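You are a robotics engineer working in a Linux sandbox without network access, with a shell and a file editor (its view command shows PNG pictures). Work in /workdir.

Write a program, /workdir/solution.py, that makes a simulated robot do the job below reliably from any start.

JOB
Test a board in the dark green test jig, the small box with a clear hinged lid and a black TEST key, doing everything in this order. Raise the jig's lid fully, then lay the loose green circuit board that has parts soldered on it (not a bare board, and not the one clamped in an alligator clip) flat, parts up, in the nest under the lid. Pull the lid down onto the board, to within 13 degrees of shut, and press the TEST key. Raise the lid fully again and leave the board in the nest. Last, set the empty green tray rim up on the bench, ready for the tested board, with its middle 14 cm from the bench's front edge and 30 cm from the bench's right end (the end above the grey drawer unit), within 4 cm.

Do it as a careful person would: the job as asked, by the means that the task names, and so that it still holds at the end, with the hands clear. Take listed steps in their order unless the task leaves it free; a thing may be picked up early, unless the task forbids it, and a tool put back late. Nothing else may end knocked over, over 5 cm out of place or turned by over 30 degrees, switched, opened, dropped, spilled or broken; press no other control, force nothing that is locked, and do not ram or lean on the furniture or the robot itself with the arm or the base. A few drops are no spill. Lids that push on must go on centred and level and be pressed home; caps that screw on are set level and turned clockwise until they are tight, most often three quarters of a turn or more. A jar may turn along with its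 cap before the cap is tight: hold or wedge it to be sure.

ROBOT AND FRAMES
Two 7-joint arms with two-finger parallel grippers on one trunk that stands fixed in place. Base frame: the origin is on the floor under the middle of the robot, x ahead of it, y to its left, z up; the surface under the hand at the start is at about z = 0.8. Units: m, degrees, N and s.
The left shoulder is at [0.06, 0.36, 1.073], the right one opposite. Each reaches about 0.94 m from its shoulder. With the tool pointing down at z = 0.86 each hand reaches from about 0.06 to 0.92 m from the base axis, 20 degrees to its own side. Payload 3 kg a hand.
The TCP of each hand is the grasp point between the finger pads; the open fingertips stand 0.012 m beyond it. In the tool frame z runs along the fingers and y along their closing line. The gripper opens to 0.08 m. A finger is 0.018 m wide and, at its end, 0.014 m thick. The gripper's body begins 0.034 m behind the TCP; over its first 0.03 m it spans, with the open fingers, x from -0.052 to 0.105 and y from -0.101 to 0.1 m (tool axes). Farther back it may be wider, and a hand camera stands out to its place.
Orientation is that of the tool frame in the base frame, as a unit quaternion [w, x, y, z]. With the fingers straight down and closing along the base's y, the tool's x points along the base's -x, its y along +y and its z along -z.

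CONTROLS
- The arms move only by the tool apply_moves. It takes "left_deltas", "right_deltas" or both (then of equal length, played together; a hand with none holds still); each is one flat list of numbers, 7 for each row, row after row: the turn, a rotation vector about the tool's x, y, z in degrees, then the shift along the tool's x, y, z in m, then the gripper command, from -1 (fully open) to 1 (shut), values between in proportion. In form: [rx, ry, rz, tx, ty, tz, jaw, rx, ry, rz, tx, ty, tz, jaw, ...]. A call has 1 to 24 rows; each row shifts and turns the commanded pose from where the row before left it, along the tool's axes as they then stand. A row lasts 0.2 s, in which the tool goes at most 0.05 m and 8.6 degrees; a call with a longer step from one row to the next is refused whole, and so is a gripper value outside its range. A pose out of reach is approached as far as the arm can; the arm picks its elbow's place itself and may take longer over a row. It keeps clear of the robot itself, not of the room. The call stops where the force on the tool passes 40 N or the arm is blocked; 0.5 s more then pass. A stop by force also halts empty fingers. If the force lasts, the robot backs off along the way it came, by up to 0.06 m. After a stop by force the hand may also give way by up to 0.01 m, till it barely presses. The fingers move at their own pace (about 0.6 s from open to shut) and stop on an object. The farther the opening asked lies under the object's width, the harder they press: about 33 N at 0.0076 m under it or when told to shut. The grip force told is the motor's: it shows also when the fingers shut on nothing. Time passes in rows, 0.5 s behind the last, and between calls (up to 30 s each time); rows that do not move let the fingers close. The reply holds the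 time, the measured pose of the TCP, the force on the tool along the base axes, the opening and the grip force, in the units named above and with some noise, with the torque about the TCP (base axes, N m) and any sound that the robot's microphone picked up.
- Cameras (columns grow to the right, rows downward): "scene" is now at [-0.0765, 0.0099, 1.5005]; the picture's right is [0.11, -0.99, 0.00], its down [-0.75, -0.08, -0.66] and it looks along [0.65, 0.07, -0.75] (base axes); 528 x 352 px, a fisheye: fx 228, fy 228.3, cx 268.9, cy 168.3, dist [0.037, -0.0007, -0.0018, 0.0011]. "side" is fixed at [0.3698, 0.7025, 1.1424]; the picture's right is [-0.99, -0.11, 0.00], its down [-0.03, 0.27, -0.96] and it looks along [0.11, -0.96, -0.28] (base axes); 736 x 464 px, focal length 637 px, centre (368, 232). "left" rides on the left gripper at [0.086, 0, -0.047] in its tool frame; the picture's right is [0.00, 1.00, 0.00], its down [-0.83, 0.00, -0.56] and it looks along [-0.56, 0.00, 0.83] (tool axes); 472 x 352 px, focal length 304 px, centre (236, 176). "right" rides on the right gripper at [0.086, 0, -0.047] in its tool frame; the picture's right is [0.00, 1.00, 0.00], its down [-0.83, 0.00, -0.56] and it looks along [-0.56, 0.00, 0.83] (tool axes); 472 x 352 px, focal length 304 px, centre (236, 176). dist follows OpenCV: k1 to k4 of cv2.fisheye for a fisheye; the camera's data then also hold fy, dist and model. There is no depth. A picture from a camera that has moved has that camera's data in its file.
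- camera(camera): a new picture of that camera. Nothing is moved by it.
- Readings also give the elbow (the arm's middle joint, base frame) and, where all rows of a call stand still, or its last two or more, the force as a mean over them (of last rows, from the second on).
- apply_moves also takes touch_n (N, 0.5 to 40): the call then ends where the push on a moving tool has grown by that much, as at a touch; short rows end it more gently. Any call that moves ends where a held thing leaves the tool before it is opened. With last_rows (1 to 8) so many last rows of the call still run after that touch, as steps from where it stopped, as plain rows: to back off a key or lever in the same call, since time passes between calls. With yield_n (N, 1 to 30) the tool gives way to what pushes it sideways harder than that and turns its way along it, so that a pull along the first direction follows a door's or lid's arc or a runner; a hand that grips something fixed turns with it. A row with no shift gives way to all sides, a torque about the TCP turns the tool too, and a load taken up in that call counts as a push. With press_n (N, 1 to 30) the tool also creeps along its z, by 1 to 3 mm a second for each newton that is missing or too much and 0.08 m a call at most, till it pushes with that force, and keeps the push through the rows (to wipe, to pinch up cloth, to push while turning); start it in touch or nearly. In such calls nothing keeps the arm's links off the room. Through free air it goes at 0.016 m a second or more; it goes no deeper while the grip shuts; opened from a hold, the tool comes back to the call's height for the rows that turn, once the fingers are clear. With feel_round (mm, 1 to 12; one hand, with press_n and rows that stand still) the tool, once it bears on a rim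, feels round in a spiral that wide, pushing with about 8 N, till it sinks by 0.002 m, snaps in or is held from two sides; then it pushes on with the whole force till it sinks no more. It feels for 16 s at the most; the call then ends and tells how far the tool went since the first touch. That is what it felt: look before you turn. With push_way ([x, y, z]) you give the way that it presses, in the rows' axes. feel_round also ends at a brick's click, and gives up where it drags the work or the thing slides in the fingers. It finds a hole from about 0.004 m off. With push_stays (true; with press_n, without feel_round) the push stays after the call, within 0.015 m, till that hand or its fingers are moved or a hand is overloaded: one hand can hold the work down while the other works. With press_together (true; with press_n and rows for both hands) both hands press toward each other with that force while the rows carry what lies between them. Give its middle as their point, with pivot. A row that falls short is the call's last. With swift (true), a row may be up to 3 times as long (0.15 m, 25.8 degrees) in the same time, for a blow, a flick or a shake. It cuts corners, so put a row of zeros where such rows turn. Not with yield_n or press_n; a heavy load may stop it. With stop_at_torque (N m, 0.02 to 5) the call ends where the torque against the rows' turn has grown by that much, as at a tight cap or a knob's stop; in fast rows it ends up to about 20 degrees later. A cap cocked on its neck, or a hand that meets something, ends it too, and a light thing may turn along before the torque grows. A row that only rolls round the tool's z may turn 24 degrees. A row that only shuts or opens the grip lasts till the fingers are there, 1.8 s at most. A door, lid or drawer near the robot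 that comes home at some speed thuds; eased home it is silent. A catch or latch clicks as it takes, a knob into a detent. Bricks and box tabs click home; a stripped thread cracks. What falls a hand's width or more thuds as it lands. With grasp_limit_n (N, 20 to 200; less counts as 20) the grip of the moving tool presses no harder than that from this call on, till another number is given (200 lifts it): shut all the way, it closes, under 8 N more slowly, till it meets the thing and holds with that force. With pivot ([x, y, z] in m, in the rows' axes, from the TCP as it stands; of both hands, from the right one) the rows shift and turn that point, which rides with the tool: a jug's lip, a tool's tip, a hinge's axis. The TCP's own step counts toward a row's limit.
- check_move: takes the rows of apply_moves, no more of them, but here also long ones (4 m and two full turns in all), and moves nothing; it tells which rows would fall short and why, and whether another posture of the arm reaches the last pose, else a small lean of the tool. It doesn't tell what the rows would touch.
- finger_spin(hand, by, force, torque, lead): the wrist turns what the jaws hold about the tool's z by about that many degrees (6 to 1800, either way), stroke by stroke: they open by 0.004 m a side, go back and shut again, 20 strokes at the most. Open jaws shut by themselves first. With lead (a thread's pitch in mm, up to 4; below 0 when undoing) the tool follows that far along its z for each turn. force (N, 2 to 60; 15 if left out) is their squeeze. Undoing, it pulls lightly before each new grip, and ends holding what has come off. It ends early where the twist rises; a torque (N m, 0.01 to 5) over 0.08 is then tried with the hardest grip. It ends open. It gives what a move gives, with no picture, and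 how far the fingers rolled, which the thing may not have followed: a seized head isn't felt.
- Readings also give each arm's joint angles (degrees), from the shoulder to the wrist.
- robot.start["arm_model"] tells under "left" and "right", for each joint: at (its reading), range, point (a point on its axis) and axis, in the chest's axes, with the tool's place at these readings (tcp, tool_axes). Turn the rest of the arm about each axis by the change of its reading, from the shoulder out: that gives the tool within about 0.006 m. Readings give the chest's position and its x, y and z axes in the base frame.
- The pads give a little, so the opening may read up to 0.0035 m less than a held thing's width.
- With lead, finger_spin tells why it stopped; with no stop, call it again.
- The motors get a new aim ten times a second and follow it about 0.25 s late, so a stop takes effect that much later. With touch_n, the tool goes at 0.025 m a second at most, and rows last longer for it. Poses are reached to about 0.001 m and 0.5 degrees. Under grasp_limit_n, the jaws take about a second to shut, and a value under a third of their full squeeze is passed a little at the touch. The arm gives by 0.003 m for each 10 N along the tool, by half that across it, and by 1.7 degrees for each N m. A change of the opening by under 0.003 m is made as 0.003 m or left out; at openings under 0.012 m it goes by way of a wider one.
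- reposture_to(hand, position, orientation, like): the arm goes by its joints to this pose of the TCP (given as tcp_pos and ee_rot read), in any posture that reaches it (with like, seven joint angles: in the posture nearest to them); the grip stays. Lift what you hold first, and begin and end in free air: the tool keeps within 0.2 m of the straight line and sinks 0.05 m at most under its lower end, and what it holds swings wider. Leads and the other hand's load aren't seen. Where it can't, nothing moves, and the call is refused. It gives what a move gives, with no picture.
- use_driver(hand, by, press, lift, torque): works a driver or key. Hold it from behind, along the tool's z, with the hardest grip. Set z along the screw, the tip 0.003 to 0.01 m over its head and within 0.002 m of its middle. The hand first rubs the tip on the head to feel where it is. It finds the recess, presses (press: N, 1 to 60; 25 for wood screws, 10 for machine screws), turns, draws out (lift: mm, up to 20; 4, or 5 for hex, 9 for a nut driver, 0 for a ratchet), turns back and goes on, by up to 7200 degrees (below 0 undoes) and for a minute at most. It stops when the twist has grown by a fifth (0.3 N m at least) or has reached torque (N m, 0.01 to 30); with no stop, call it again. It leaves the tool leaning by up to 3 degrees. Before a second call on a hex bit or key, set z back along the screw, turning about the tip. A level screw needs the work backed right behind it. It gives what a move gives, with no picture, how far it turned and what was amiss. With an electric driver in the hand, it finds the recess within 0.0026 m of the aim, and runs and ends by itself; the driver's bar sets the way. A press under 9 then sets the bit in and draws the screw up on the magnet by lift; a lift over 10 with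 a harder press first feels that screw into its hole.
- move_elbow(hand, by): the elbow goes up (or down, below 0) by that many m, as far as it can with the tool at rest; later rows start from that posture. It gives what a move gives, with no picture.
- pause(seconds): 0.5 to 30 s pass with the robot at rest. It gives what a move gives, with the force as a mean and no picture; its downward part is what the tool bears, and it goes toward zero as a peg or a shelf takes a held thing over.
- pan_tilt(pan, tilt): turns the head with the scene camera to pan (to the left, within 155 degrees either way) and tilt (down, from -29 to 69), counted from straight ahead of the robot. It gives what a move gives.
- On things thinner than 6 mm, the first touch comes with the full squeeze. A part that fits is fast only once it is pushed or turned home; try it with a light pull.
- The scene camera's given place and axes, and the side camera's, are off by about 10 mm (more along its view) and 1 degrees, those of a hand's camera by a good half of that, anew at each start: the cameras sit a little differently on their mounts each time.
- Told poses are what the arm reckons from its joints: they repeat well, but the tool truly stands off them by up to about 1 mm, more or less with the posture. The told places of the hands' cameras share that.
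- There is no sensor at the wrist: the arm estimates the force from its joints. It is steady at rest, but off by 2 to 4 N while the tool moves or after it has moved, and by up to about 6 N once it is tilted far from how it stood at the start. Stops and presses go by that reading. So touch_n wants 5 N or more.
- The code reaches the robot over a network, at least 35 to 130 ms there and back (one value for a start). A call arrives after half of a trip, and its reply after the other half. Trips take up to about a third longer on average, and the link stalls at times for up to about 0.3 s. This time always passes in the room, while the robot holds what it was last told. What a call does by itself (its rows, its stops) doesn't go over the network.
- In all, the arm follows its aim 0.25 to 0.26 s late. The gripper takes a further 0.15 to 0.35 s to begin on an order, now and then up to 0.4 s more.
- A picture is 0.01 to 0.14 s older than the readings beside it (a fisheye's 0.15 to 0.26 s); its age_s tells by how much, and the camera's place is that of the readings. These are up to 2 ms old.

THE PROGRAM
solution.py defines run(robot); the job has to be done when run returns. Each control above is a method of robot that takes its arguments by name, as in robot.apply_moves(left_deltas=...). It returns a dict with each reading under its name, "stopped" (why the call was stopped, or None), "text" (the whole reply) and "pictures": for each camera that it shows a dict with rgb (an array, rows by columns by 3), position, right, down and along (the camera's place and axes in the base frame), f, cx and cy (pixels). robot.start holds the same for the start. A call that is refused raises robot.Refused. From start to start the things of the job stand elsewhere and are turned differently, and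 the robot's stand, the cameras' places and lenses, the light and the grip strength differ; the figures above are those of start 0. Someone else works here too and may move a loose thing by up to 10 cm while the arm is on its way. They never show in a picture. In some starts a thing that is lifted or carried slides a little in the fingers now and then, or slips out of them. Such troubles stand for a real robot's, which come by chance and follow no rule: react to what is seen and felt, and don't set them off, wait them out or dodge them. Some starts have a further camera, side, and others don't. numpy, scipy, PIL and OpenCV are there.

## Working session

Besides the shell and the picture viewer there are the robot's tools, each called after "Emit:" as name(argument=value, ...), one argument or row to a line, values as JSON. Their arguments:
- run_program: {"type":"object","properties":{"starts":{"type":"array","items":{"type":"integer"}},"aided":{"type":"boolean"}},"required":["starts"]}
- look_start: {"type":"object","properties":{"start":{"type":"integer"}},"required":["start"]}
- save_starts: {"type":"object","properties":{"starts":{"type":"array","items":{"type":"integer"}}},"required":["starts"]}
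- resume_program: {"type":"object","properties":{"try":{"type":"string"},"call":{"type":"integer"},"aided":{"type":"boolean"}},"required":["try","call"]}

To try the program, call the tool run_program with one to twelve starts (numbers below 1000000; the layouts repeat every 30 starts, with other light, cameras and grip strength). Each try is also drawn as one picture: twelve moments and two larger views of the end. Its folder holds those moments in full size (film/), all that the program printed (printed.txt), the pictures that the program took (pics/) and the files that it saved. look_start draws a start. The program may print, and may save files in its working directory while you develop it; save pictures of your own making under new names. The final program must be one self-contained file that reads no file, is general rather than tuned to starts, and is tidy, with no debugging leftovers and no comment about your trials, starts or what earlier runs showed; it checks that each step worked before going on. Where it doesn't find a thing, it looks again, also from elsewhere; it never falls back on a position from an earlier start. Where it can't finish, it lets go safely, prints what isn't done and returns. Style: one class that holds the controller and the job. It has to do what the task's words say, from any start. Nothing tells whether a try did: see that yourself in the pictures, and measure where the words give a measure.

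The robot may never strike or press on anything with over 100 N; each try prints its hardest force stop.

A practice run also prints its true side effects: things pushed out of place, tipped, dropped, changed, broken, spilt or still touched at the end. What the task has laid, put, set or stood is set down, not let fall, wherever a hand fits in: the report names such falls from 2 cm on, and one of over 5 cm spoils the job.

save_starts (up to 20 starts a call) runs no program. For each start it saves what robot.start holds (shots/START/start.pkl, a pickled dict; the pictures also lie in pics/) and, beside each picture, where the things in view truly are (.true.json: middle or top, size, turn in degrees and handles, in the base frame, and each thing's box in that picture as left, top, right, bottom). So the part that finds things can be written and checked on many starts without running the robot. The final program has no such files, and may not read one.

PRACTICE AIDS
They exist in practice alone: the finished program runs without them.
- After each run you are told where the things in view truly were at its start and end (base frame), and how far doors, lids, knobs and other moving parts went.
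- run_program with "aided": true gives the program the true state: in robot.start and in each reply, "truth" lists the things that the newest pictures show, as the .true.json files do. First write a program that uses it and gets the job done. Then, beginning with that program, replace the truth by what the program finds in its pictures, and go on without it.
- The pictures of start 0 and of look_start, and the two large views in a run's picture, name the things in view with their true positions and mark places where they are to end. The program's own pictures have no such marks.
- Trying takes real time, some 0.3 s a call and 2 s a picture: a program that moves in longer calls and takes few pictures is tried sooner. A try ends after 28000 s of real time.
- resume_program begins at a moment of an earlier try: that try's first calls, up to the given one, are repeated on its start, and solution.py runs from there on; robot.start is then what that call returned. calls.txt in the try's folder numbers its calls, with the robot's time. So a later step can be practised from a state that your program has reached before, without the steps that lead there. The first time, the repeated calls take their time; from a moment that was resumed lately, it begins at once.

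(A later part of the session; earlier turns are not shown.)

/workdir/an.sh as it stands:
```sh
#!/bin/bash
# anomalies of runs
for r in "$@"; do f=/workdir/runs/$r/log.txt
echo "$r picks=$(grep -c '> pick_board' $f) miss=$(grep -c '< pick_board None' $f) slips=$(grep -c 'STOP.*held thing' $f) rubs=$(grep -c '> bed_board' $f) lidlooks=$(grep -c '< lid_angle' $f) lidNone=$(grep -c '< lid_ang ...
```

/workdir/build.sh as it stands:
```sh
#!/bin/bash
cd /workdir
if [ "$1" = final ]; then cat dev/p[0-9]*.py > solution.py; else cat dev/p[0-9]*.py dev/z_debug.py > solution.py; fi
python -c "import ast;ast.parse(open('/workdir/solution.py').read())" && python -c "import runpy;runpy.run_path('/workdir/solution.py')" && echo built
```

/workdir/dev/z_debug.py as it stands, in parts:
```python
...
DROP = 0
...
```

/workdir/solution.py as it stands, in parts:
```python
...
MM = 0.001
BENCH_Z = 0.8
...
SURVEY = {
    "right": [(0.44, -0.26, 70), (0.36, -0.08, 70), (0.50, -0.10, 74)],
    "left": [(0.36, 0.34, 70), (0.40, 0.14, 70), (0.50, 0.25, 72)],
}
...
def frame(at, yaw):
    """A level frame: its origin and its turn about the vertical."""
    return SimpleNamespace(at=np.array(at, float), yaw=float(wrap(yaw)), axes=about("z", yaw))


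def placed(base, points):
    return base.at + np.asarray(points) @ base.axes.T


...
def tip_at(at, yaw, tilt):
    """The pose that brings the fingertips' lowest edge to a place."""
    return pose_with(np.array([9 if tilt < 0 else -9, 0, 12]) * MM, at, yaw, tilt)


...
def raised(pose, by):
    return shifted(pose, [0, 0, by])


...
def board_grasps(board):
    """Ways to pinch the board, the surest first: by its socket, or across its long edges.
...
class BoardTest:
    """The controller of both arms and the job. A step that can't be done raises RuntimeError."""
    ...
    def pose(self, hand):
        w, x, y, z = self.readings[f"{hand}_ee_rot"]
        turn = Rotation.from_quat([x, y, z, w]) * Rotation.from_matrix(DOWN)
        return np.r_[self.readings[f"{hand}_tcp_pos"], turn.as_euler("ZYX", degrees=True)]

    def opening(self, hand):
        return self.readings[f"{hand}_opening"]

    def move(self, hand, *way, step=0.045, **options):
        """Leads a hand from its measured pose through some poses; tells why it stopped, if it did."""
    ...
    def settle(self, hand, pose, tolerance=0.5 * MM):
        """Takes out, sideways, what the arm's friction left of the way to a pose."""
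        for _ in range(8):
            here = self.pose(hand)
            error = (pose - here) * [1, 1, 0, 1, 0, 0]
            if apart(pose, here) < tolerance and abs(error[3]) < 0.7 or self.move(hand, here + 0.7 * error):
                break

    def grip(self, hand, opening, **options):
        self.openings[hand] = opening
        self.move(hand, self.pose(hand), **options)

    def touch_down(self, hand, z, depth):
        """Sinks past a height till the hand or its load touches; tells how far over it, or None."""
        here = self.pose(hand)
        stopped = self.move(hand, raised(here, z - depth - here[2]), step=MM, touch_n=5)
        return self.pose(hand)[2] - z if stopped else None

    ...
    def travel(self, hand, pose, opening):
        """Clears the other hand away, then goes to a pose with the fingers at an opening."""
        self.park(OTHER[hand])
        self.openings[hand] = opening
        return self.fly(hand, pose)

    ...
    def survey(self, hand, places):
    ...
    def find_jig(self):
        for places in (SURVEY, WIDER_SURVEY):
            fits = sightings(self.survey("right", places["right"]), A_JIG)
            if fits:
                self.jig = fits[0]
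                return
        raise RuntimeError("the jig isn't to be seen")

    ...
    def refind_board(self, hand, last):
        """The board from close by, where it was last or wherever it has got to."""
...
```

Emit:
resume_program(
  try="031_start250",
  call=62,
  aided=true,
)

```text
start 250: the program ran to its end; ended at 1047 s after 676 calls; force stops 3, the hardest at 40 N; side effects: none; picture: runs/035_start250/film.png
truly, at the start (base frame, m): test jig lid middle [0.595, -0.11, 0.851], turned to -0.0 degrees (shut 0.0, open 100.0); finished circuit board middle [0.59, 0.2, 0.805], turned -90.0 degrees; test jig nest top [0.596, -0.11, 0.841], turned -90.0 degrees; test key middle [0.53, -0.145, 0.822], slid to -0.0 (shut 0.0, open 0.002); green pass tray middle [0.414, -0.043, 0.807], turned 155.0 degrees; workbench middle [0.7, 0.4, 0.4], turned -90.0 degrees; alligator clip lever middle [0.626, 0.288, 0.863], turned to -0.1 degrees (shut 0.0, open 22.0); alligator clip middle [0.634, 0.288, 0.86], turned to 0.0 degrees (shut 0.0, open 90.0); board test jig plug middle [0.585, -0.388, 0.838], turned 180.0 degrees; board test jig cord middle [0.585, -0.265, 0.818]; reflow hot plate middle [0.61, 0.08, 0.836], turned -90.0 degrees; helping hands bar middle [0.656, 0.348, 0.867], turned to 0.0 degrees (shut 0.0, open 35.0); hot plate switch middle [0.542, 0.042, 0.83], turned to -12.0 degrees (shut -12.0, open 12.0); soldering iron middle [0.577, 0.458, 0.939], turned 4.0 degrees; alligator clip lever middle [0.607, 0.401, 0.858], turned to -0.2 degrees (shut -3.0, open 22.0); antistatic brush middle [0.518, 0.085, 0.808], turned -90.0 degrees
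truly, at the end (base frame, m): test jig lid middle [0.638, -0.11, 0.887], turned to 99.9 degrees (shut 0.0, open 100.0); finished circuit board middle [0.469, 0.21, 0.802], turned -90.0 degrees; test jig nest top [0.596, -0.11, 0.841], turned -90.0 degrees; test key middle [0.53, -0.145, 0.822], slid to -0.0 (shut 0.0, open 0.002); green pass tray middle [0.414, -0.043, 0.807], turned 155.0 degrees; workbench middle [0.7, 0.4, 0.4], turned -90.0 degrees; finished board's slide switch middle [0.483, 0.217, 0.802], slid to 0.0 (shut 0.0, open 0.002); antistatic brush middle [0.518, 0.085, 0.808], turned -90.0 degrees; tweezers middle [0.567, 0.335, 0.804], turned -90.0 degrees; hot plate switch middle [0.542, 0.042, 0.83], turned to -12.0 degrees (shut -12.0, open 12.0); alligator clip lever middle [0.626, 0.288, 0.863], turned to -0.1 degrees (shut 0.0, open 22.0); reflow hot plate middle [0.61, 0.08, 0.836], turned -90.0 degrees; alligator clip middle [0.634, 0.288, 0.86], turned to 0.0 degrees (shut 0.0, open 90.0); solder paste syringe middle [0.6, 0.322, 0.815], turned -90.0 degrees; helping hands bar middle [0.656, 0.348, 0.867], turned to 0.0 degrees (shut 0.0, open 35.0); helping hands stand middle [0.665, 0.342, 0.833], turned -90.0 degrees
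truly, parts that move: test jig lid turns from 0 (shut) to 100 (open) degrees: -0 at the start, -0 to 100 on the way, 99.9 at the end; test key slides from 0 (shut) to 2 (open) mm: -0 at the start, -0 to -0 on the way, -0 at the end; alligator clip lever turns from 0 (shut) to 22 (open) degrees: -0.1 at the start, -0.1 to -0.1 on the way, -0.1 at the end; alligator clip turns from 0 (shut) to 90 (open) degrees: 0 at the start, 0 to 0 on the way, 0 at the end; helping hands bar turns from 0 (shut) to 35 (open) degrees: 0 at the start, 0 to 0 on the way, 0 at the end; hot plate switch turns from -12 (shut) to 12 (open) degrees: -12 at the start, -12 to -12 on the way, -12 at the end; alligator clip lever turns from -3 (shut) to 22 (open) degrees: -0.2 at the start, -0.2 to -0.2 on the way, -0.2 at the end; alligator clip lever turns from -3 (shut) to 22 (open) degrees: -0.2 at the start, -0.2 to -0.2 on the way, -0.2 at the end
('edges', 90, 10) ['ok z0.2 o21.7 t0', 'slip@[0, 0, 16] z0.5 o22.0 t0', 'ok z0.2 o21.7 t0', 'ok z0.2 o21.7 t0', 'ok z0.2 o21.7 t0']
('edges', 90, 20) ['slip@[0, -1, 14] z0.0 o21.7 t0', 'ok z0.1 o21.7 t0', 'ok z0.1 o21.7 t0', 'slip@[0, 0, 14] z0.2 o21.7 t0', 'slip@[-1, -1, 15] z-0.1 o21.7 t0']
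('edges', 90, 28) ['ok z0.2 o21.7 t0', 'ok z0.3 o21.7 t0', 'ok z0.3 o21.7 t0', 'ok z0.2 o21.7 t0', 'ok z0.3 o21.7 t0']
('edges', -90, 20) ['miss', 'slip@[-1, 1, 14] z0.1 o21.7 t0', 'slip@[-1, 0, 14] z0.2 o21.7 t0', 'slip@[0, 0, 14] z0.1 o21.7 t0', 'slip@[-1, 0, 15] z0.3 o21.7 t0']
('edges', -90, 28) ['slip@[-1, 0, 14] z0.3 o21.7 t0', 'ok z0.3 o21.7 t0', 'slip@[-1, 1, 14] z0.1 o21.7 t0', 'slip@[0, 0, 13] z0.2 o21.7 t0', 'ok z0.1 o21.7 t0']
('edges', 90, -18) ['slip@[0, 0, 14] z0.2 o21.7 t0', 'ok z0.3 o21.7 t1', 'slip@[-1, 0, 13] z0.2 o21.7 t0', 'slip@[-1, -1, 14] z0.3 o21.7 t0', 'slip@[0, 1, 13] z0.4 o21.7 t0']
('edges', -90, -10) ['ok z0.3 o21.7 t0', 'ok z0.3 o21.7 t0', 'ok z0.2 o21.7 t0', 'ok z0.1 o21.7 t0', 'ok z0.1 o21.7 t0']
```

```bash
cd /workdir && grep -h "STOP.*held thing" runs/0{1[5-9],2}*/log.txt | sed -E 's/.*stopped in (row [0-9]+ \([a-z]+).*/\1/' | sort | uniq -c | sort -k4,4 -k3,3n | tr '\n' ';'; echo; grep -h "> put_board" runs/0{1[5-9],2}*/log.txt | grep -o "grasp([^)]*) [a-z]*" | sort | uniq -c; cat > dev/x_edge.py <<'E'

def run(robot):
    job = BoardTest(robot)
    job.find_jig()
    job.survey("left", SURVEY["left"])
    board = frame([0.47, 0.21, BENCH_Z], 0)
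    res = {}
    way = ("edges", -90, 20)
    board = job.refind_board("left", board)
    g = next(g for g in board_grasps(board) if g.way == way)
    job.travel("left", raised(g.pose, 0.09), g.opening)
    job.move("left", raised(g.pose, 0.01), step=0.01, touch_n=12)
    for rep in range(6):
        for squeeze, press, slow in ((18, 1, 0), (18, 1, 1), (18, 2.5, 0), (19.5, 1, 0), (20.5, 1, 0), (19.5, 2.5, 0), (16, 1, 0)):
            job.grip("left", 0.036)
            job.move("left", raised(g.pose, 0.004), step=0.01)
            job.settle("left", g.pose)
            over = job.touch_down("left", g.pose[2], 5 * MM)
            job.move("left", raised(job.pose("left"), -press * MM))
            job.grip("left", squeeze * MM)
            p = job.pose("left"); o = job.opening("left"); F = job.readings["left_finger_force"]; Fz = job.readings["left_ft_force"][2]
            if slow: job.move("left", raised(p, 0.004), step=0.0005)
            st = job.move("left", raised(p, 0.017), raised(p, 0.018), raised(p, 0.017), step=0.015)
            ok = abs(job.opening("left") - 0.022) < 0.001 and job.readings["left_finger_force"] > 3
            res.setdefault((squeeze, press, slow), []).append(("ok" if ok else "SLIP") + f" o{o*1000:.1f}/{F:.0f} F{Fz:.0f}")
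            if ok: job.move("left", raised(p, 1 * MM), step=4 * MM)
            job.grip("left", 0.036)
        job.move("left", raised(g.pose, 0.05))
        board = job.refind_board("left", board); print(board.at, board.yaw)
        g = next(g for g in board_grasps(board) if g.way == way)
        job.travel("left", raised(g.pose, 0.09), g.opening)
        job.move("left", raised(g.pose, 0.01), step=0.01, touch_n=12)
    for k, v in res.items(): print(k, v)
    job.move("left", raised(g.pose, 0.05))
E
cat dev/p[0-9]*.py dev/x_edge.py > solution.py
```

```text
      2 row 2 (left;      3 row 5 (left;      1 row 12 (left;      3 row 5 (right;      1 row 8 (right;      1 row 11 (right;      1 row 12 (right;      1 row 15 (right;      1 row 16 (right;      1 row 19 (right;
      4 grasp('edges', -90, 20) left
      2 grasp('edges', -90, 28) left
      1 grasp('edges', 90, 10) left
     66 grasp('edges', 90, 20) left
      1 grasp('edges', 90, 28) left
     75 grasp('socket', 0, -13) right
      4 grasp('socket', 0, -19) right
```

Emit:
resume_program(
  try="031_start250",
  call=62,
  aided=true,
)

```text
start 250: the program ran to its end; ended at 587 s after 400 calls; force stops 3, the hardest at 40 N; side effects: none; picture: runs/036_start250/film.png
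truly, at the start (base frame, m): test jig lid middle [0.595, -0.11, 0.851], turned to -0.0 degrees (shut 0.0, open 100.0); finished circuit board middle [0.59, 0.2, 0.805], turned -90.0 degrees; test jig nest top [0.596, -0.11, 0.841], turned -90.0 degrees; test key middle [0.53, -0.145, 0.822], slid to -0.0 (shut 0.0, open 0.002); green pass tray middle [0.414, -0.043, 0.807], turned 155.0 degrees; workbench middle [0.7, 0.4, 0.4], turned -90.0 degrees; alligator clip lever middle [0.626, 0.288, 0.863], turned to -0.1 degrees (shut 0.0, open 22.0); alligator clip middle [0.634, 0.288, 0.86], turned to 0.0 degrees (shut 0.0, open 90.0); board test jig plug middle [0.585, -0.388, 0.838], turned 180.0 degrees; board test jig cord middle [0.585, -0.265, 0.818]; reflow hot plate middle [0.61, 0.08, 0.836], turned -90.0 degrees; helping hands bar middle [0.656, 0.348, 0.867], turned to 0.0 degrees (shut 0.0, open 35.0); hot plate switch middle [0.542, 0.042, 0.83], turned to -12.0 degrees (shut -12.0, open 12.0); soldering iron middle [0.577, 0.458, 0.939], turned 4.0 degrees; alligator clip lever middle [0.607, 0.401, 0.858], turned to -0.2 degrees (shut -3.0, open 22.0); antistatic brush middle [0.518, 0.085, 0.808], turned -90.0 degrees
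truly, at the end (base frame, m): test jig lid middle [0.638, -0.11, 0.887], turned to 99.9 degrees (shut 0.0, open 100.0); finished circuit board middle [0.454, 0.213, 0.802], turned -92.0 degrees; test jig nest top [0.596, -0.11, 0.841], turned -90.0 degrees; test key middle [0.53, -0.145, 0.822], slid to -0.0 (shut 0.0, open 0.002); green pass tray middle [0.414, -0.043, 0.807], turned 155.0 degrees; workbench middle [0.7, 0.4, 0.4], turned -90.0 degrees; antistatic brush middle [0.518, 0.085, 0.808], turned -90.0 degrees; tweezers middle [0.567, 0.335, 0.804], turned -90.0 degrees; hot plate switch middle [0.542, 0.042, 0.83], turned to -12.0 degrees (shut -12.0, open 12.0); alligator clip lever middle [0.626, 0.288, 0.863], turned to -0.1 degrees (shut 0.0, open 22.0); alligator clip middle [0.634, 0.288, 0.86], turned to 0.0 degrees (shut 0.0, open 90.0); solder paste syringe middle [0.6, 0.322, 0.815], turned -90.0 degrees; reflow hot plate middle [0.61, 0.08, 0.836], turned -90.0 degrees; bare circuit board middle [0.532, 0.397, 0.803], turned 90.0 degrees; prototype circuit board middle [0.583, 0.404, 0.851], turned -88.0 degrees; helping hands bar middle [0.656, 0.348, 0.867], turned to 0.0 degrees (shut 0.0, open 35.0)
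truly, parts that move: test jig lid turns from 0 (shut) to 100 (open) degrees: -0 at the start, -0 to 99.9 on the way, 99.9 at the end; test key slides from 0 (shut) to 2 (open) mm: -0 at the start, -0 to -0 on the way, -0 at the end; alligator clip lever turns from 0 (shut) to 22 (open) degrees: -0.1 at the start, -0.1 to -0.1 on the way, -0.1 at the end; alligator clip turns from 0 (shut) to 90 (open) degrees: 0 at the start, 0 to 0 on the way, 0 at the end; helping hands bar turns from 0 (shut) to 35 (open) degrees: 0 at the start, 0 to 0 on the way, 0 at the end; hot plate switch turns from -12 (shut) to 12 (open) degrees: -12 at the start, -12 to -12 on the way, -12 at the end; alligator clip lever turns from -3 (shut) to 22 (open) degrees: -0.2 at the start, -0.2 to -0.2 on the way, -0.2 at the end; alligator clip lever turns from -3 (shut) to 22 (open) degrees: -0.2 at the start, -0.2 to -0.2 on the way, -0.2 at the end
[0.46532739 0.20106243 0.8       ] 0.07373811912316341
[0.46330257 0.20323205 0.8       ] -0.39673153477201595
[0.45999522 0.20678528 0.8       ] -1.5890642829136539
[0.45835396 0.20900694 0.8       ] -1.3085948269505536
[0.45501476 0.21090527 0.8       ] -0.9859685473271043
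[0.45253435 0.21287408 0.8       ] -2.0405742846678834
(18, 1, 0) ['SLIP o21.7/18 F3', 'SLIP o21.7/18 F5', 'ok o21.7/19 F4', 'SLIP o21.7/18 F3', 'SLIP o21.7/18 F5', 'ok o21.7/18 F6']
(18, 1, 1) ['SLIP o21.7/18 F3', 'ok o21.7/18 F5', 'SLIP o21.7/19 F5', 'SLIP o21.7/18 F5', 'SLIP o21.7/18 F6', 'SLIP o21.7/18 F5']
(18, 2.5, 0) ['ok o21.7/18 F9', 'ok o21.7/18 F9', 'SLIP o31.0/0 F1', 'SLIP o27.0/1 F1', 'ok o21.7/18 F12', 'SLIP o21.7/18 F8']
(19.5, 1, 0) ['ok o22.0/11 F5', 'SLIP o22.0/11 F4', 'SLIP o22.0/10 F6', 'SLIP o22.0/11 F5', 'SLIP o22.0/11 F6', 'ok o22.0/11 F5']
(20.5, 1, 0) ['SLIP o22.0/8 F5', 'SLIP o22.0/8 F3', 'ok o22.3/7 F5', 'SLIP o22.0/8 F4', 'SLIP o22.0/8 F5', 'SLIP o22.0/7 F5']
(19.5, 2.5, 0) ['SLIP o22.0/11 F9', 'SLIP o22.0/10 F9', 'SLIP o19.2/0 F4', 'ok o22.0/10 F10', 'SLIP o22.0/10 F11', 'ok o22.0/10 F11']
(16, 1, 0) ['SLIP o21.7/22 F4', 'SLIP o21.7/22 F4', 'SLIP o21.7/23 F4', 'ok o21.7/22 F4', 'SLIP o21.7/22 F4', 'SLIP o21.7/22 F5']
```

```bash
cd /workdir && cat > dev/x_edge.py <<'E'

def run(robot):
    global _LOG
    _LOG = open("log.txt", "w")
    job = BoardTest(robot)
    job.find_jig()
    job.survey("left", SURVEY["left"])
    board = frame([0.47, 0.21, BENCH_Z], 0)
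    res = {}
    for turn, tilt, y in CASES:
        board = job.refind_board("left", board)
        pose = tip_at(placed(board, [0, y * MM, 0]), board.yaw + turn, tilt)
        job.travel("left", raised(pose, 0.09), 0.036)
        job.move("left", raised(pose, 0.01), step=0.01, touch_n=12)
        for rep in range(6):
            job.move("left", raised(pose, 0.004), step=0.01)
            job.settle("left", pose)
            over = job.touch_down("left", pose[2], 8 * MM)
            job.move("left", raised(job.pose("left"), -1 * MM))
            job.grip("left", 18 * MM)
            p = job.pose("left"); o = job.opening("left"); Fz = job.readings["left_ft_force"][2]
            st = job.move("left", raised(p, 0.017), raised(p, 0.018), raised(p, 0.017), step=0.015)
            ok = abs(job.opening("left") - 0.022) < 0.0015 and job.readings["left_finger_force"] > 3
            res.setdefault((turn, tilt, y), []).append(("ok" if ok else "SLIP") + f" o{o*1000:.1f}")
            if ok: job.move("left", raised(p, 1 * MM), step=4 * MM)
            job.grip("left", 0.036)
        job.move("left", raised(pose, 0.05))
    for k, v in res.items(): print(k, *v)
CASES = [(-90, 20, -10), (-90, 28, -10), (-90, 28, -7), (-90, 35, -6), (-90, 20, -13.5), (-90, 10, -15), (90, 4, -4), (90, 10, -4), (90, 15, -4), (90, 20, -4), (90, 28, -4), (90, 20, -1), (-90, -18, -4)]
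E
cat dev/p[0-9]*.py dev/z_debug.py dev/x_edge.py > solution.py
```

```text
(no output)
```

Emit:
resume_program(
  try="031_start250",
  call=62,
  aided=true,
)

```text
start 250: the program ran to its end; ended at 967 s after 712 calls; force stops 2, the hardest at 40 N; side effects: none; picture: runs/037_start250/film.png
truly, at the start (base frame, m): test jig lid middle [0.595, -0.11, 0.851], turned to -0.0 degrees (shut 0.0, open 100.0); finished circuit board middle [0.59, 0.2, 0.805], turned -90.0 degrees; test jig nest top [0.596, -0.11, 0.841], turned -90.0 degrees; test key middle [0.53, -0.145, 0.822], slid to -0.0 (shut 0.0, open 0.002); green pass tray middle [0.414, -0.043, 0.807], turned 155.0 degrees; workbench middle [0.7, 0.4, 0.4], turned -90.0 degrees; alligator clip lever middle [0.626, 0.288, 0.863], turned to -0.1 degrees (shut 0.0, open 22.0); alligator clip middle [0.634, 0.288, 0.86], turned to 0.0 degrees (shut 0.0, open 90.0); board test jig plug middle [0.585, -0.388, 0.838], turned 180.0 degrees; board test jig cord middle [0.585, -0.265, 0.818]; reflow hot plate middle [0.61, 0.08, 0.836], turned -90.0 degrees; helping hands bar middle [0.656, 0.348, 0.867], turned to 0.0 degrees (shut 0.0, open 35.0); hot plate switch middle [0.542, 0.042, 0.83], turned to -12.0 degrees (shut -12.0, open 12.0); soldering iron middle [0.577, 0.458, 0.939], turned 4.0 degrees; alligator clip lever middle [0.607, 0.401, 0.858], turned to -0.2 degrees (shut -3.0, open 22.0); antistatic brush middle [0.518, 0.085, 0.808], turned -90.0 degrees
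truly, at the end (base frame, m): test jig lid middle [0.638, -0.11, 0.887], turned to 99.9 degrees (shut 0.0, open 100.0); finished circuit board middle [0.461, 0.231, 0.802], turned -107.0 degrees; test jig nest top [0.596, -0.11, 0.841], turned -90.0 degrees; test key middle [0.53, -0.145, 0.822], slid to -0.0 (shut 0.0, open 0.002); green pass tray middle [0.414, -0.043, 0.807], turned 155.0 degrees; workbench middle [0.7, 0.4, 0.4], turned -90.0 degrees; tweezers middle [0.567, 0.335, 0.804], turned -90.0 degrees; tweezers arm middle [0.569, 0.334, 0.807], turned to -0.0 degrees (shut 0.0, open 2.0); antistatic brush middle [0.518, 0.085, 0.808], turned -90.0 degrees; alligator clip lever middle [0.626, 0.288, 0.863], turned to -0.1 degrees (shut 0.0, open 22.0); alligator clip middle [0.634, 0.288, 0.86], turned to 0.0 degrees (shut 0.0, open 90.0); solder paste syringe middle [0.6, 0.322, 0.815], turned -90.0 degrees; hot plate switch middle [0.542, 0.042, 0.83], turned to -12.0 degrees (shut -12.0, open 12.0); bare circuit board middle [0.532, 0.397, 0.803], turned 90.0 degrees; reflow hot plate middle [0.61, 0.08, 0.836], turned -90.0 degrees; helping hands bar middle [0.656, 0.348, 0.867], turned to 0.0 degrees (shut 0.0, open 35.0)
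truly, parts that move: test jig lid turns from 0 (shut) to 100 (open) degrees: -0 at the start, -0 to 99.9 on the way, 99.9 at the end; test key slides from 0 (shut) to 2 (open) mm: -0 at the start, -0 to -0 on the way, -0 at the end; alligator clip lever turns from 0 (shut) to 22 (open) degrees: -0.1 at the start, -0.1 to -0.1 on the way, -0.1 at the end; alligator clip turns from 0 (shut) to 90 (open) degrees: 0 at the start, 0 to 0 on the way, 0 at the end; helping hands bar turns from 0 (shut) to 35 (open) degrees: 0 at the start, 0 to 0 on the way, 0 at the end; hot plate switch turns from -12 (shut) to 12 (open) degrees: -12 at the start, -12 to -12 on the way, -12 at the end; alligator clip lever turns from -3 (shut) to 22 (open) degrees: -0.2 at the start, -0.2 to -0.2 on the way, -0.2 at the end; alligator clip lever turns from -3 (shut) to 22 (open) degrees: -0.2 at the start, -0.2 to -0.2 on the way, -0.2 at the end
(-90, 20, -10) ok o21.7 SLIP o21.7 ok o21.7 ok o21.7 ok o21.7 SLIP o21.7
(-90, 28, -10) ok o21.7 SLIP o21.7 SLIP o21.7 SLIP o21.7 SLIP o21.7 SLIP o21.7
(-90, 28, -7) SLIP o21.7 ok o21.7 ok o21.7 SLIP o21.7 ok o21.7 ok o21.7
(-90, 35, -6) ok o21.7 ok o21.7 ok o21.7 ok o21.7 ok o21.7 ok o21.7
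(-90, 20, -13.5) ok o21.7 ok o21.7 SLIP o21.7 SLIP o21.7 SLIP o21.7 SLIP o21.7
(-90, 10, -15) SLIP o21.7 SLIP o21.7 SLIP o17.7 SLIP o17.7 SLIP o18.0 SLIP o18.0
(90, 4, -4) SLIP o21.7 SLIP o21.7 SLIP o21.7 SLIP o21.7 SLIP o21.7 ok o21.7
(90, 10, -4) ok o21.7 ok o21.7 ok o21.7 ok o21.7 SLIP o21.7 SLIP o21.7
(90, 15, -4) ok o21.7 ok o21.7 SLIP o21.7 ok o21.7 ok o21.7 ok o21.7
(90, 20, -4) ok o21.7 ok o21.7 ok o21.7 ok o21.7 SLIP o21.7 SLIP o21.7
(90, 28, -4) ok o21.7 ok o21.7 ok o21.7 ok o21.7 ok o21.7 ok o21.7
(90, 20, -1) SLIP o21.7 SLIP o21.7 SLIP o21.7 ok o21.7 ok o21.7 ok o21.7
(-90, -18, -4) ok o21.7 ok o21.7 ok o21.7 ok o21.7 SLIP o21.7 SLIP o21.7
```

```bash
cd /workdir && grep -B4 -A2 "passed its limit\|blocked" runs/037_start250/log.txt | sed 's/  */ /g' | cut -c1-210; grep "< refind" runs/037_start250/log.txt | tr '\n' ' '; grep "cam left" runs/037_start250/log.txt | grep -o "B=[^N]*" | cut -c1-36 | tail -13
```

```text
> touch_down left 0.8126 0.0080
 #346 t525 apply l 0.4575 0.2026 0.8130 [74 4 0] o35.7/0 F[ 0 -1 2] q[ -3 14 22 150 -4 17 96] {'touch_n': 5} STOP stopped in row 7 (left hand): the force on the tool changed by as much as was asked; the c 
< touch_down 0.0004
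 #347 t526 apply l 0.4576 0.2026 0.8129 [74 4 0] o35.7/0 F[-1 -1 4] q[ -3 14 22 151 -4 17 96] 
 #348 t527 apply l 0.4574 0.2026 0.8129 [74 4 0] o21.7/15 F[ 0 -1 2] q[ -3 14 22 151 -4 17 96] STOP stopped in row 1 (left hand): the force on the tool passed its limit at 40 N (the readings 
 #349 t528 apply l 0.4581 0.2031 0.8300 [74 4 0] o17.7/0 F[ 1 -1 2] q[ -4 10 24 151 -1 20 94] 
 #350 t529 apply l 0.4580 0.2031 0.8300 [74 4 0] o35.7/0 F[ 1 -1 2] q[ -4 10 24 151 -2 19 95] 
--
> touch_down left 0.8142 0.0080
 #666 t917 apply l 0.4568 0.2198 0.8144 [-108 -18 0] o36.0/0 F[ 0 -2 3] q[ 23 12 -5 148 46 27 -132] {'touch_n': 5} STOP stopped in row 8 (left hand): the force on the tool changed by as much as was asked; the c
< touch_down 0.0002
 #667 t918 apply l 0.4569 0.2198 0.8144 [-108 -18 0] o36.3/1 F[-1 -2 5] q[ 23 13 -5 148 46 27 -132] 
 #668 t919 apply l 0.4570 0.2200 0.8144 [-108 -18 0] o21.7/18 F[ 0 -2 2] q[ 23 12 -5 148 46 27 -132] STOP stopped in row 1 (left hand): the force on the tool passed its limit at 40 N (the readings 
 #669 t920 apply l 0.4565 0.2202 0.8310 [-108 -18 0] o21.7/18 F[ 1 -1 1] q[ 24 10 -6 149 43 28 -129] 
 #670 t922 apply l 0.4572 0.2202 0.8157 [-108 -18 0] o21.7/18 F[ 0 -1 1] q[ 23 12 -5 148 46 27 -132] 
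< refind_board <0.4692 0.1999 0.8000 y0.7 s0.78> < refind_board <0.4675 0.2016 0.8000 y0.3 s0.78> < refind_board <0.4654 0.2030 0.8000 y-0.4 s0.77> < refind_board <0.4645 0.2050 0.8000 y-0.7 s0.77> < refind_board <0.4632 0.2066 0.8000 y-0.9 s0.78> < refind_board <0.4615 0.2094 0.8000 y-2.1 s0.77> < refind_board <0.4614 0.2141 0.8000 y-16.4 s0.77> < refind_board <0.4624 0.2198 0.8000 y-16.4 s0.77> < refind_board <0.4615 0.2216 0.8000 y-17.2 s0.77> < refind_board <0.4611 0.2234 0.8000 y-17.1 s0.77> < refind_board <0.4600 0.2257 0.8000 y-17.2 s0.77> < refind_board <0.4597 0.2258 0.8000 y-17.3 s0.77> < refind_board <0.4594 0.2283 0.8000 y-17.5 s0.77> B=[0.47, 0.2, 0.802] y-89.0 t0 
B=[0.469, 0.202, 0.802] y-90.0 t0 
B=[0.467, 0.204, 0.802] y-90.0 t0 
B=[0.466, 0.205, 0.802] y-91.0 t0 
B=[0.465, 0.207, 0.802] y-91.0 t0 
B=[0.463, 0.21, 0.802] y-92.0 t0 
B=[0.463, 0.215, 0.802] y-107.0 t0 
B=[0.464, 0.22, 0.802] y-106.0 t0 
B=[0.463, 0.222, 0.802] y-107.0 t0 
B=[0.463, 0.224, 0.802] y-107.0 t0 
B=[0.462, 0.226, 0.802] y-107.0 t0 
B=[0.461, 0.226, 0.802] y-107.0 t0 
B=[0.461, 0.229, 0.802] y-107.0 t0 
```

```bash
cd /workdir && python - <<'E'
from dev.ed import sub
sub(3,("            ways.append((edges, turn, tilt, [0, -13.5 * MM, 0]))\n",
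"            short_of_switch = (0.5 + 3.4 / np.tan(np.radians(abs(tilt)))) * MM\n            ways.append((edges, turn, tilt, [0, -short_of_switch, 0]))\n"))
E
./an.sh $(ls runs | grep -E "^02[2-7]") | sed 's/lidlooks=[0-9]* lidNone=[0-9]* keys=[0-9]* //; s/ oor=[0-9]*//' | cut -c5-140
```

```text
start25 picks=2 miss=0 slips=0 rubs=1 trays=2 finds=1 hard=0 0.689,0.149 0.570,0.131 0.696,-0.156 
start26 picks=2 miss=0 slips=0 rubs=1 trays=3 finds=1 hard=0 0.690,0.149 0.581,0.120 0.696,-0.160 
start27 picks=2 miss=0 slips=0 rubs=1 trays=3 finds=1 hard=0 0.640,0.199 0.530,0.170 0.647,-0.109 
start28 picks=2 miss=0 slips=0 rubs=0 trays=2 finds=1 hard=0 0.588,0.249 0.460,0.221 0.598,-0.058 
start29 picks=2 miss=0 slips=0 rubs=1 trays=2 finds=1 hard=0 0.639,0.199 0.530,0.170 0.647,-0.109 
start41 picks=2 miss=0 slips=0 rubs=1 trays=2 finds=1 hard=0 0.590,0.199 0.480,0.170 0.595,-0.109 
start44 picks=2 miss=0 slips=0 rubs=1 trays=3 finds=1 hard=0 0.639,0.199 0.519,0.179 0.645,-0.107 
start50 picks=6 miss=2 slips=2 rubs=0 trays=2 finds=1 hard=0 0.638,0.199 0.518,0.180 0.532,0.121 
start105 picks=2 miss=0 slips=0 rubs=1 trays=2 finds=1 hard=0 0.591,0.199 0.479,0.200 0.596,-0.107 
start33 picks=2 miss=0 slips=0 rubs=1 trays=3 finds=1 hard=0 0.640,0.249 0.479,0.210 0.647,-0.056 
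start36 picks=4 miss=1 slips=1 rubs=1 trays=2 finds=1 hard=0 0.640,0.250 0.642,0.250 0.480,0.211 
start39 picks=2 miss=0 slips=0 rubs=0 trays=2 finds=1 hard=0 0.589,0.250 0.461,0.219 0.596,-0.061 
start45 picks=3 miss=0 slips=1 rubs=0 trays=3 finds=1 hard=0 0.590,0.199 0.587,0.197 0.586,0.197 
start53 picks=3 miss=1 slips=0 rubs=1 trays=3 finds=1 hard=1 0.638,0.149 0.694,0.165 
start69 picks=2 miss=0 slips=0 rubs=1 trays=3 finds=1 hard=0 0.589,0.248 0.459,0.219 0.596,-0.061 
start75 picks=2 miss=0 slips=0 rubs=0 trays=2 finds=1 hard=1 0.590,0.199 0.468,0.200 0.595,-0.110 
start83 picks=2 miss=0 slips=0 rubs=0 trays=2 finds=1 hard=0 0.639,0.149 0.520,0.151 0.646,-0.157 
start99 picks=2 miss=0 slips=0 rubs=0 trays=2 finds=1 hard=0 0.590,0.249 0.460,0.220 0.595,-0.061 
start210 picks=2 miss=0 slips=0 rubs=1 trays=2 finds=1 hard=0 0.640,0.148 0.530,0.152 0.647,-0.157 
start211 picks=2 miss=0 slips=0 rubs=0 trays=2 finds=1 hard=0 0.688,0.199 0.529,0.171 0.696,-0.108 
start212 picks=2 miss=0 slips=1 rubs=0 trays=2 finds=1 hard=0 0.639,0.249 0.477,0.210 0.644,-0.059 
start213 picks=2 miss=0 slips=0 rubs=1 trays=2 finds=1 hard=0 0.641,0.249 0.478,0.211 0.645,-0.061 
start214 picks=2 miss=0 slips=0 rubs=1 trays=2 finds=1 hard=0 0.591,0.200 0.479,0.180 0.597,-0.107 
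start215 picks=2 miss=0 slips=0 rubs=0 trays=2 finds=1 hard=0 0.640,0.200 0.520,0.180 0.645,-0.109 
start216 picks=3 miss=1 slips=0 rubs=0 trays=2 finds=1 hard=0 0.640,0.248 0.480,0.210 0.476,0.276 
start217 picks=2 miss=0 slips=1 rubs=0 trays=2 finds=1 hard=0 0.589,0.200 0.470,0.199 0.596,-0.110 
start218 picks=2 miss=0 slips=0 rubs=0 trays=2 finds=1 hard=0 0.689,0.150 0.570,0.130 0.696,-0.156 
start219 picks=2 miss=0 slips=0 rubs=0 trays=2 finds=1 hard=0 0.590,0.249 0.460,0.220 0.597,-0.061 
start11 picks=3 miss=0 slips=0 rubs=1 trays=2 finds=1 hard=0 0.589,0.199 0.469,0.201 0.539,-0.109 
start13 picks=3 miss=0 slips=0 rubs=1 trays=2 finds=1 hard=0 0.640,0.199 0.519,0.179 0.612,-0.110 
start17 picks=3 miss=0 slips=0 rubs=1 trays=2 finds=1 hard=0 0.640,0.200 0.520,0.179 0.601,-0.113 
start2 picks=3 miss=0 slips=0 rubs=1 trays=2 finds=1 hard=0 0.639,0.249 0.478,0.210 0.612,-0.058 
start23 picks=2 miss=0 slips=0 rubs=0 trays=0 finds=2 hard=0 0.640,0.149 0.529,0.149   < refind_board None 
start27 picks=3 miss=0 slips=0 rubs=1 trays=2 finds=1 hard=0 0.640,0.199 0.511,0.180 0.591,-0.110 
start5 picks=3 miss=0 slips=0 rubs=0 trays=2 finds=1 hard=0 0.640,0.199 0.532,0.169 0.627,-0.109 
start7 picks=3 miss=1 slips=0 rubs=0 trays=0 finds=2 hard=0 0.590,0.199 0.480,0.200 0.437,0.288 
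start220 picks=2 miss=0 slips=0 rubs=1 trays=2 finds=1 hard=0 0.588,0.200 0.470,0.198 0.596,-0.109 
start221 picks=3 miss=1 slips=0 rubs=0 trays=2 finds=1 hard=0 0.590,0.198 0.654,0.231 
start222 picks=2 miss=0 slips=0 rubs=1 trays=2 finds=1 hard=0 0.640,0.199 0.517,0.180 0.645,-0.108 
start223 picks=3 miss=1 slips=0 rubs=1 trays=2 finds=1 hard=0 0.640,0.199 0.519,0.181 0.475,0.251 
start224 picks=1 miss=0 slips=1 rubs=0 trays=0 finds=2 hard=0 0.639,0.200   < refind_board None 
start225 picks=2 miss=0 slips=0 rubs=0 trays=3 finds=1 hard=0 0.591,0.200 0.470,0.168 0.597,-0.110 
start226 picks=2 miss=0 slips=0 rubs=1 trays=2 finds=1 hard=0 0.590,0.199 0.477,0.200 0.595,-0.109 
start227 picks=2 miss=0 slips=0 rubs=0 trays=2 finds=1 hard=0 0.640,0.200 0.521,0.179 0.646,-0.109 
start228 picks=2 miss=0 slips=0 rubs=1 trays=2 finds=1 hard=0 0.691,0.199 0.529,0.168 0.696,-0.109 
start229 picks=2 miss=0 slips=0 rubs=0 trays=2 finds=1 hard=0 0.639,0.199 0.521,0.180 0.646,-0.111 
start230 picks=2 miss=0 slips=0 rubs=0 trays=2 finds=1 hard=0 0.640,0.199 0.529,0.170 0.645,-0.108 
start231 picks=2 miss=0 slips=0 rubs=0 trays=2 finds=1 hard=0 0.691,0.200 0.529,0.169 0.695,-0.110 
start224 picks=0 miss=0 slips=0 rubs=0 trays=0 finds=0 hard=0 
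```

```bash
cd /workdir && ./build.sh final && awk 'length>110' solution.py | wc -l; grep -c "DROP\|_log\|truth\|open(" solution.py; diff v/sol_030.py solution.py; python -m pyflakes solution.py 2>&1 | head
```

```text
built
0
0
485a486,491
> def densest(lengths):
>     """The length that most others lie within about a millimetre of, and their share."""
>     shares = np.exp(-0.5 * ((lengths[:, None] - lengths) / MM) ** 2).mean(1)
>     return lengths[shares.argmax()], shares.max()
> 
> 
488c494
<     wood, blue = is_wood(view.rgb), hues(view.rgb)[1]
---
>     wood, (_, blue, bright) = is_wood(view.rgb), hues(view.rgb)
491,492c497,498
<     wood = ndimage.binary_opening(wood & (blue < 0.55 * np.median(blue[wood])), np.ones((5, 5)))
<     labels = ndimage.label(wood)[0]
---
>     wood = (wood | (bright > 230)) & (blue < 0.55 * np.median(blue[wood]))
>     labels = ndimage.label(ndimage.binary_opening(wood, np.ones((5, 5))))[0]
503,508c509,517
<     front, end = (cv2.fitLine(on_level(view, pixels, BENCH_Z)[:, :2] / MM, cv2.DIST_L1, 0, 0.01, 0.01).ravel()
<                   for pixels in (np.c_[columns, tops - 0.5], np.c_[lefts - 0.5, rows]))
<     along = np.linalg.solve(np.c_[front[:2], -end[:2]], end[2:] - front[2:])[0]
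<     yaw = wrap(np.degrees(np.arctan2(front[1], front[0])) + 90, 180)
<     whole = min(np.median(tops), np.median(lefts)) > 8 and abs(front[:2] @ end[:2]) < 0.1
<     return frame([*(front[2:] + along * front[:2]) * MM, BENCH_Z], yaw), whole
---
>     front = on_level(view, np.c_[columns, tops - 0.5], BENCH_Z)
>     end = on_level(view, np.c_[lefts - 0.5, rows], BENCH_Z)
>     fits = []
>     for yaw in np.arange(-20, 20.1, 0.25):
>         axes = about("z", yaw)
>         (x, on_front), (y, on_end) = densest(front @ axes[:, 0]), densest(end @ axes[:, 1])
>         fits.append((on_front + on_end, frame(axes @ [x, y, BENCH_Z], yaw)))
>     support, corner = max(fits, key=lambda fit: fit[0])
>     return corner, min(np.median(tops), np.median(lefts)) > 8 and support > 1
537c546,547
<             ways.append((edges, turn, tilt, [0, -13.5 * MM, 0]))
---
>             short_of_switch = (0.5 + 3.4 / np.tan(np.radians(abs(tilt)))) * MM
>             ways.append((edges, turn, tilt, [0, -short_of_switch, 0]))
python3.13: No module named pyflakes
```

Emit:
run_program(
  starts=[252,253,254,255,256,257,258,259,260,261,262,263],
  aided=false,
)

```text
start 252: the program ran to its end; ended at 253 s after 146 calls; force stops 0; side effects: none; picture: runs/038_start252/film.png
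truly, at the start (base frame, m): test jig lid middle [0.645, -0.11, 0.851], turned to -0.0 degrees (shut 0.0, open 100.0); finished circuit board middle [0.64, 0.2, 0.805], turned -90.0 degrees; test jig nest top [0.646, -0.11, 0.841], turned -90.0 degrees; test key middle [0.58, -0.145, 0.822], slid to -0.0 (shut 0.0, open 0.002); green pass tray middle [0.467, -0.069, 0.807], turned -26.0 degrees; workbench middle [0.75, 0.4, 0.4], turned -90.0 degrees; hot plate switch middle [0.592, 0.042, 0.83], turned to -12.0 degrees (shut -12.0, open 12.0); reflow hot plate middle [0.66, 0.08, 0.836], turned -90.0 degrees; antistatic brush middle [0.568, 0.085, 0.808], turned -90.0 degrees; board test jig plug middle [0.635, -0.388, 0.838], turned 180.0 degrees; board test jig cord middle [0.635, -0.265, 0.818]; alligator clip lever middle [0.676, 0.288, 0.863], turned to -0.1 degrees (shut 0.0, open 22.0); alligator clip middle [0.684, 0.288, 0.86], turned to 0.0 degrees (shut 0.0, open 90.0); board test jig middle [0.635, -0.11, 0.827], turned -90.0 degrees; reflow hot plate plug middle [0.745, -0.388, 0.838], turned 180.0 degrees; helping hands bar middle [0.706, 0.348, 0.867], turned to 0.0 degrees (shut 0.0, open 35.0)
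truly, at the end (base frame, m): test jig lid middle [0.69, -0.111, 0.887], turned to 99.5 degrees (shut 0.0, open 100.0); finished circuit board middle [0.648, -0.111, 0.843], turned -92.0 degrees; test jig nest top [0.648, -0.11, 0.841], turned -91.0 degrees; test key middle [0.581, -0.145, 0.822], slid to -0.0 (shut 0.0, open 0.002); green pass tray middle [0.439, -0.15, 0.807], turned -26.0 degrees; workbench middle [0.75, 0.4, 0.4], turned -90.0 degrees; soldering iron middle [0.627, 0.458, 0.939], turned 4.0 degrees; prototype circuit board middle [0.633, 0.404, 0.851], turned -88.0 degrees; iron rest middle [0.657, 0.502, 0.899], turned -90.0 degrees; board test jig plug middle [0.635, -0.388, 0.838], turned 180.0 degrees; bare circuit board middle [0.582, 0.397, 0.803], turned 90.0 degrees; tweezers arm middle [0.619, 0.334, 0.807], turned to -0.0 degrees (shut 0.0, open 2.0); tweezers middle [0.617, 0.335, 0.804], turned -90.0 degrees; helping hands bar middle [0.706, 0.348, 0.867], turned to 0.0 degrees (shut 0.0, open 35.0); solder paste syringe middle [0.65, 0.322, 0.815], turned -90.0 degrees; alligator clip lever middle [0.676, 0.288, 0.863], turned to -0.1 degrees (shut 0.0, open 22.0)
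truly, parts that move: test jig lid turns from 0 (shut) to 100 (open) degrees: -0 at the start, -0 to 100 on the way, 99.5 at the end; test key slides from 0 (shut) to 2 (open) mm: -0 at the start, -0 to 1.5 on the way, -0 at the end; hot plate switch turns from -12 (shut) to 12 (open) degrees: -12 at the start, -12 to -12 on the way, -12 at the end; alligator clip lever turns from 0 (shut) to 22 (open) degrees: -0.1 at the start, -0.1 to -0.1 on the way, -0.1 at the end; alligator clip turns from 0 (shut) to 90 (open) degrees: 0 at the start, 0 to 0 on the way, 0 at the end; helping hands bar turns from 0 (shut) to 35 (open) degrees: 0 at the start, 0 to 0 on the way, 0 at the end; alligator clip lever turns from -3 (shut) to 22 (open) degrees: -0.2 at the start, -0.2 to -0.2 on the way, -0.2 at the end; syringe plunger slides from 0 (shut) to 27 (open) mm: 0 at the start, 0 to 0 on the way, 0 at the end
The board is tested and lies in the open jig; the tray stands ready.

start 253: the program ran to its end; ended at 241 s after 143 calls; force stops 0; side effects: none; picture: runs/038_start253/film.png
truly, at the start (base frame, m): test jig lid middle [0.645, -0.11, 0.851], turned to -0.0 degrees (shut 0.0, open 100.0); finished circuit board middle [0.64, 0.2, 0.805], turned -90.0 degrees; test jig nest top [0.646, -0.11, 0.841], turned -90.0 degrees; test key middle [0.58, -0.145, 0.822], slid to -0.0 (shut 0.0, open 0.002); green pass tray middle [0.455, -0.055, 0.807], turned -98.0 degrees; workbench middle [0.75, 0.4, 0.4], turned -90.0 degrees; alligator clip lever middle [0.676, 0.288, 0.863], turned to -0.1 degrees (shut 0.0, open 22.0); alligator clip middle [0.684, 0.288, 0.86], turned to 0.0 degrees (shut 0.0, open 90.0); board test jig plug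 middle [0.635, -0.388, 0.838], turned 180.0 degrees; reflow hot plate middle [0.66, 0.08, 0.836], turned -90.0 degrees; board test jig cord middle [0.635, -0.265, 0.818]; helping hands bar middle [0.706, 0.348, 0.867], turned to 0.0 degrees (shut 0.0, open 35.0); hot plate switch middle [0.592, 0.042, 0.83], turned to -12.0 degrees (shut -12.0, open 12.0); cleaner lid middle [0.894, 0.05, 0.899], turned to -0.0 degrees (shut 0.0, open 105.0); soldering iron middle [0.627, 0.458, 0.939], turned 4.0 degrees; antistatic brush middle [0.568, 0.085, 0.808], turned -90.0 degrees
truly, at the end (base frame, m): test jig lid middle [0.689, -0.108, 0.887], turned to 99.1 degrees (shut 0.0, open 100.0); finished circuit board middle [0.648, -0.11, 0.843], turned -89.0 degrees; test jig nest top [0.647, -0.109, 0.841], turned -89.0 degrees; green pass tray middle [0.437, -0.15, 0.807], turned -98.0 degrees; workbench middle [0.75, 0.4, 0.4], turned -90.0 degrees; soldering iron middle [0.627, 0.458, 0.939], turned 4.0 degrees; prototype circuit board middle [0.633, 0.404, 0.851], turned -88.0 degrees; iron rest middle [0.657, 0.502, 0.899], turned -90.0 degrees; board test jig plug middle [0.635, -0.388, 0.838], turned 180.0 degrees; bare circuit board middle [0.582, 0.397, 0.803], turned 90.0 degrees; alligator clip lever middle [0.657, 0.401, 0.858], turned to -0.2 degrees (shut -3.0, open 22.0); alligator clip middle [0.671, 0.401, 0.855], turned to -0.0 degrees (shut 0.0, open 90.0); syringe plunger middle [0.651, 0.378, 0.817], slid to 0.0 (shut 0.0, open 0.027); tweezers arm middle [0.619, 0.334, 0.807], turned to -0.0 degrees (shut 0.0, open 2.0); tweezers middle [0.617, 0.335, 0.804], turned -90.0 degrees; helping hands bar middle [0.706, 0.348, 0.867], turned to 0.0 degrees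 (shut 0.0, open 35.0)
truly, parts that move: test jig lid turns from 0 (shut) to 100 (open) degrees: -0 at the start, -0 to 100 on the way, 99.1 at the end; test key slides from 0 (shut) to 2 (open) mm: -0 at the start, -0 to 1.5 on the way, -0 at the end; alligator clip lever turns from 0 (shut) to 22 (open) degrees: -0.1 at the start, -0.1 to -0.1 on the way, -0.1 at the end; alligator clip turns from 0 (shut) to 90 (open) degrees: 0 at the start, 0 to 0 on the way, -0 at the end; helping hands bar turns from 0 (shut) to 35 (open) degrees: 0 at the start, 0 to 0 on the way, 0 at the end; hot plate switch turns from -12 (shut) to 12 (open) degrees: -12 at the start, -12 to -12 on the way, -12 at the end; cleaner lid turns from 0 (shut) to 105 (open) degrees: -0 at the start, -0 to -0 on the way, -0 at the end; alligator clip lever turns from -3 (shut) to 22 (open) degrees: -0.2 at the start, -0.2 to -0.2 on the way, -0.2 at the end
The board is tested and lies in the open jig; the tray stands ready.

start 254: the program ran to its end; ended at 242 s after 143 calls; force stops 0; side effects: none; picture: runs/038_start254/film.png
truly, at the start (base frame, m): test jig lid middle [0.645, -0.11, 0.851], turned to -0.0 degrees (shut 0.0, open 100.0); finished circuit board middle [0.64, 0.2, 0.805], turned -90.0 degrees; test jig nest top [0.646, -0.11, 0.841], turned -90.0 degrees; test key middle [0.58, -0.145, 0.822], slid to -0.0 (shut 0.0, open 0.002); green pass tray middle [0.436, -0.039, 0.807], turned 12.0 degrees; workbench middle [0.75, 0.4, 0.4], turned -90.0 degrees; board test jig plug middle [0.635, -0.388, 0.838], turned 180.0 degrees; board test jig cord middle [0.635, -0.265, 0.818]; reflow hot plate middle [0.66, 0.08, 0.836], turned -90.0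 degrees; reflow hot plate plug middle [0.745, -0.388, 0.838], turned 180.0 degrees; hot plate switch middle [0.592, 0.042, 0.83], turned to -12.0 degrees (shut -12.0, open 12.0); alligator clip lever middle [0.676, 0.288, 0.863], turned to -0.1 degrees (shut 0.0, open 22.0); alligator clip middle [0.684, 0.288, 0.86], turned to 0.0 degrees (shut 0.0, open 90.0); board test jig middle [0.635, -0.11, 0.827], turned -90.0 degrees; antistatic brush middle [0.568, 0.085, 0.808], turned -90.0 degrees; reflow hot plate cord middle [0.75, -0.147, 0.81]
truly, at the end (base frame, m): test jig lid middle [0.69, -0.106, 0.887], turned to 98.1 degrees (shut 0.0, open 100.0); finished circuit board middle [0.65, -0.107, 0.843], turned -88.0 degrees; test jig nest top [0.649, -0.107, 0.841], turned -88.0 degrees; test key middle [0.584, -0.144, 0.822], slid to -0.0 (shut 0.0, open 0.002); green pass tray middle [0.438, -0.148, 0.807], turned 12.0 degrees; workbench middle [0.75, 0.4, 0.4], turned -90.0 degrees; soldering iron middle [0.627, 0.458, 0.939], turned 4.0 degrees; iron rest middle [0.657, 0.502, 0.899], turned -90.0 degrees; board test jig plug middle [0.635, -0.388, 0.838], turned 180.0 degrees; helping hands bar middle [0.706, 0.348, 0.867], turned to 0.0 degrees (shut 0.0, open 35.0); solder paste syringe middle [0.65, 0.322, 0.815], turned -90.0 degrees; alligator clip lever middle [0.676, 0.288, 0.863], turned to -0.1 degrees (shut 0.0, open 22.0); alligator clip middle [0.684, 0.288, 0.86], turned to 0.0 degrees (shut 0.0, open 90.0); board test jig cord middle [0.638, -0.263, 0.819]; iron cord middle [0.636, 0.736, 0.851]; reflow hot plate plug middle [0.745, -0.388, 0.838], turned 180.0 degrees
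truly, parts that move: test jig lid turns from 0 (shut) to 100 (open) degrees: -0 at the start, -0 to 100 on the way, 98.1 at the end; test key slides from 0 (shut) to 2 (open) mm: -0 at the start, -0 to 1.5 on the way, -0 at the end; hot plate switch turns from -12 (shut) to 12 (open) degrees: -12 at the start, -12 to -12 on the way, -12 at the end; alligator clip lever turns from 0 (shut) to 22 (open) degrees: -0.1 at the start, -0.1 to -0.1 on the way, -0.1 at the end; alligator clip turns from 0 (shut) to 90 (open) degrees: 0 at the start, 0 to 0 on the way, 0 at the end; syringe plunger slides from 0 (shut) to 27 (open) mm: 0 at the start, 0 to 0 on the way, 0 at the end; tweezers arm turns from 0 (shut) to 2 (open) degrees: -0 at the start, -0 to -0 on the way, -0 at the end; cleaner start key slides from 0 (shut) to 2 (open) mm: -0 at the start, -0 to -0 on the way, -0 at the end
The board is tested and lies in the open jig; the tray stands ready.

start 255: the program ran to its end; ended at 263 s after 161 calls; force stops 0; side effects: none; picture: runs/038_start255/film.png
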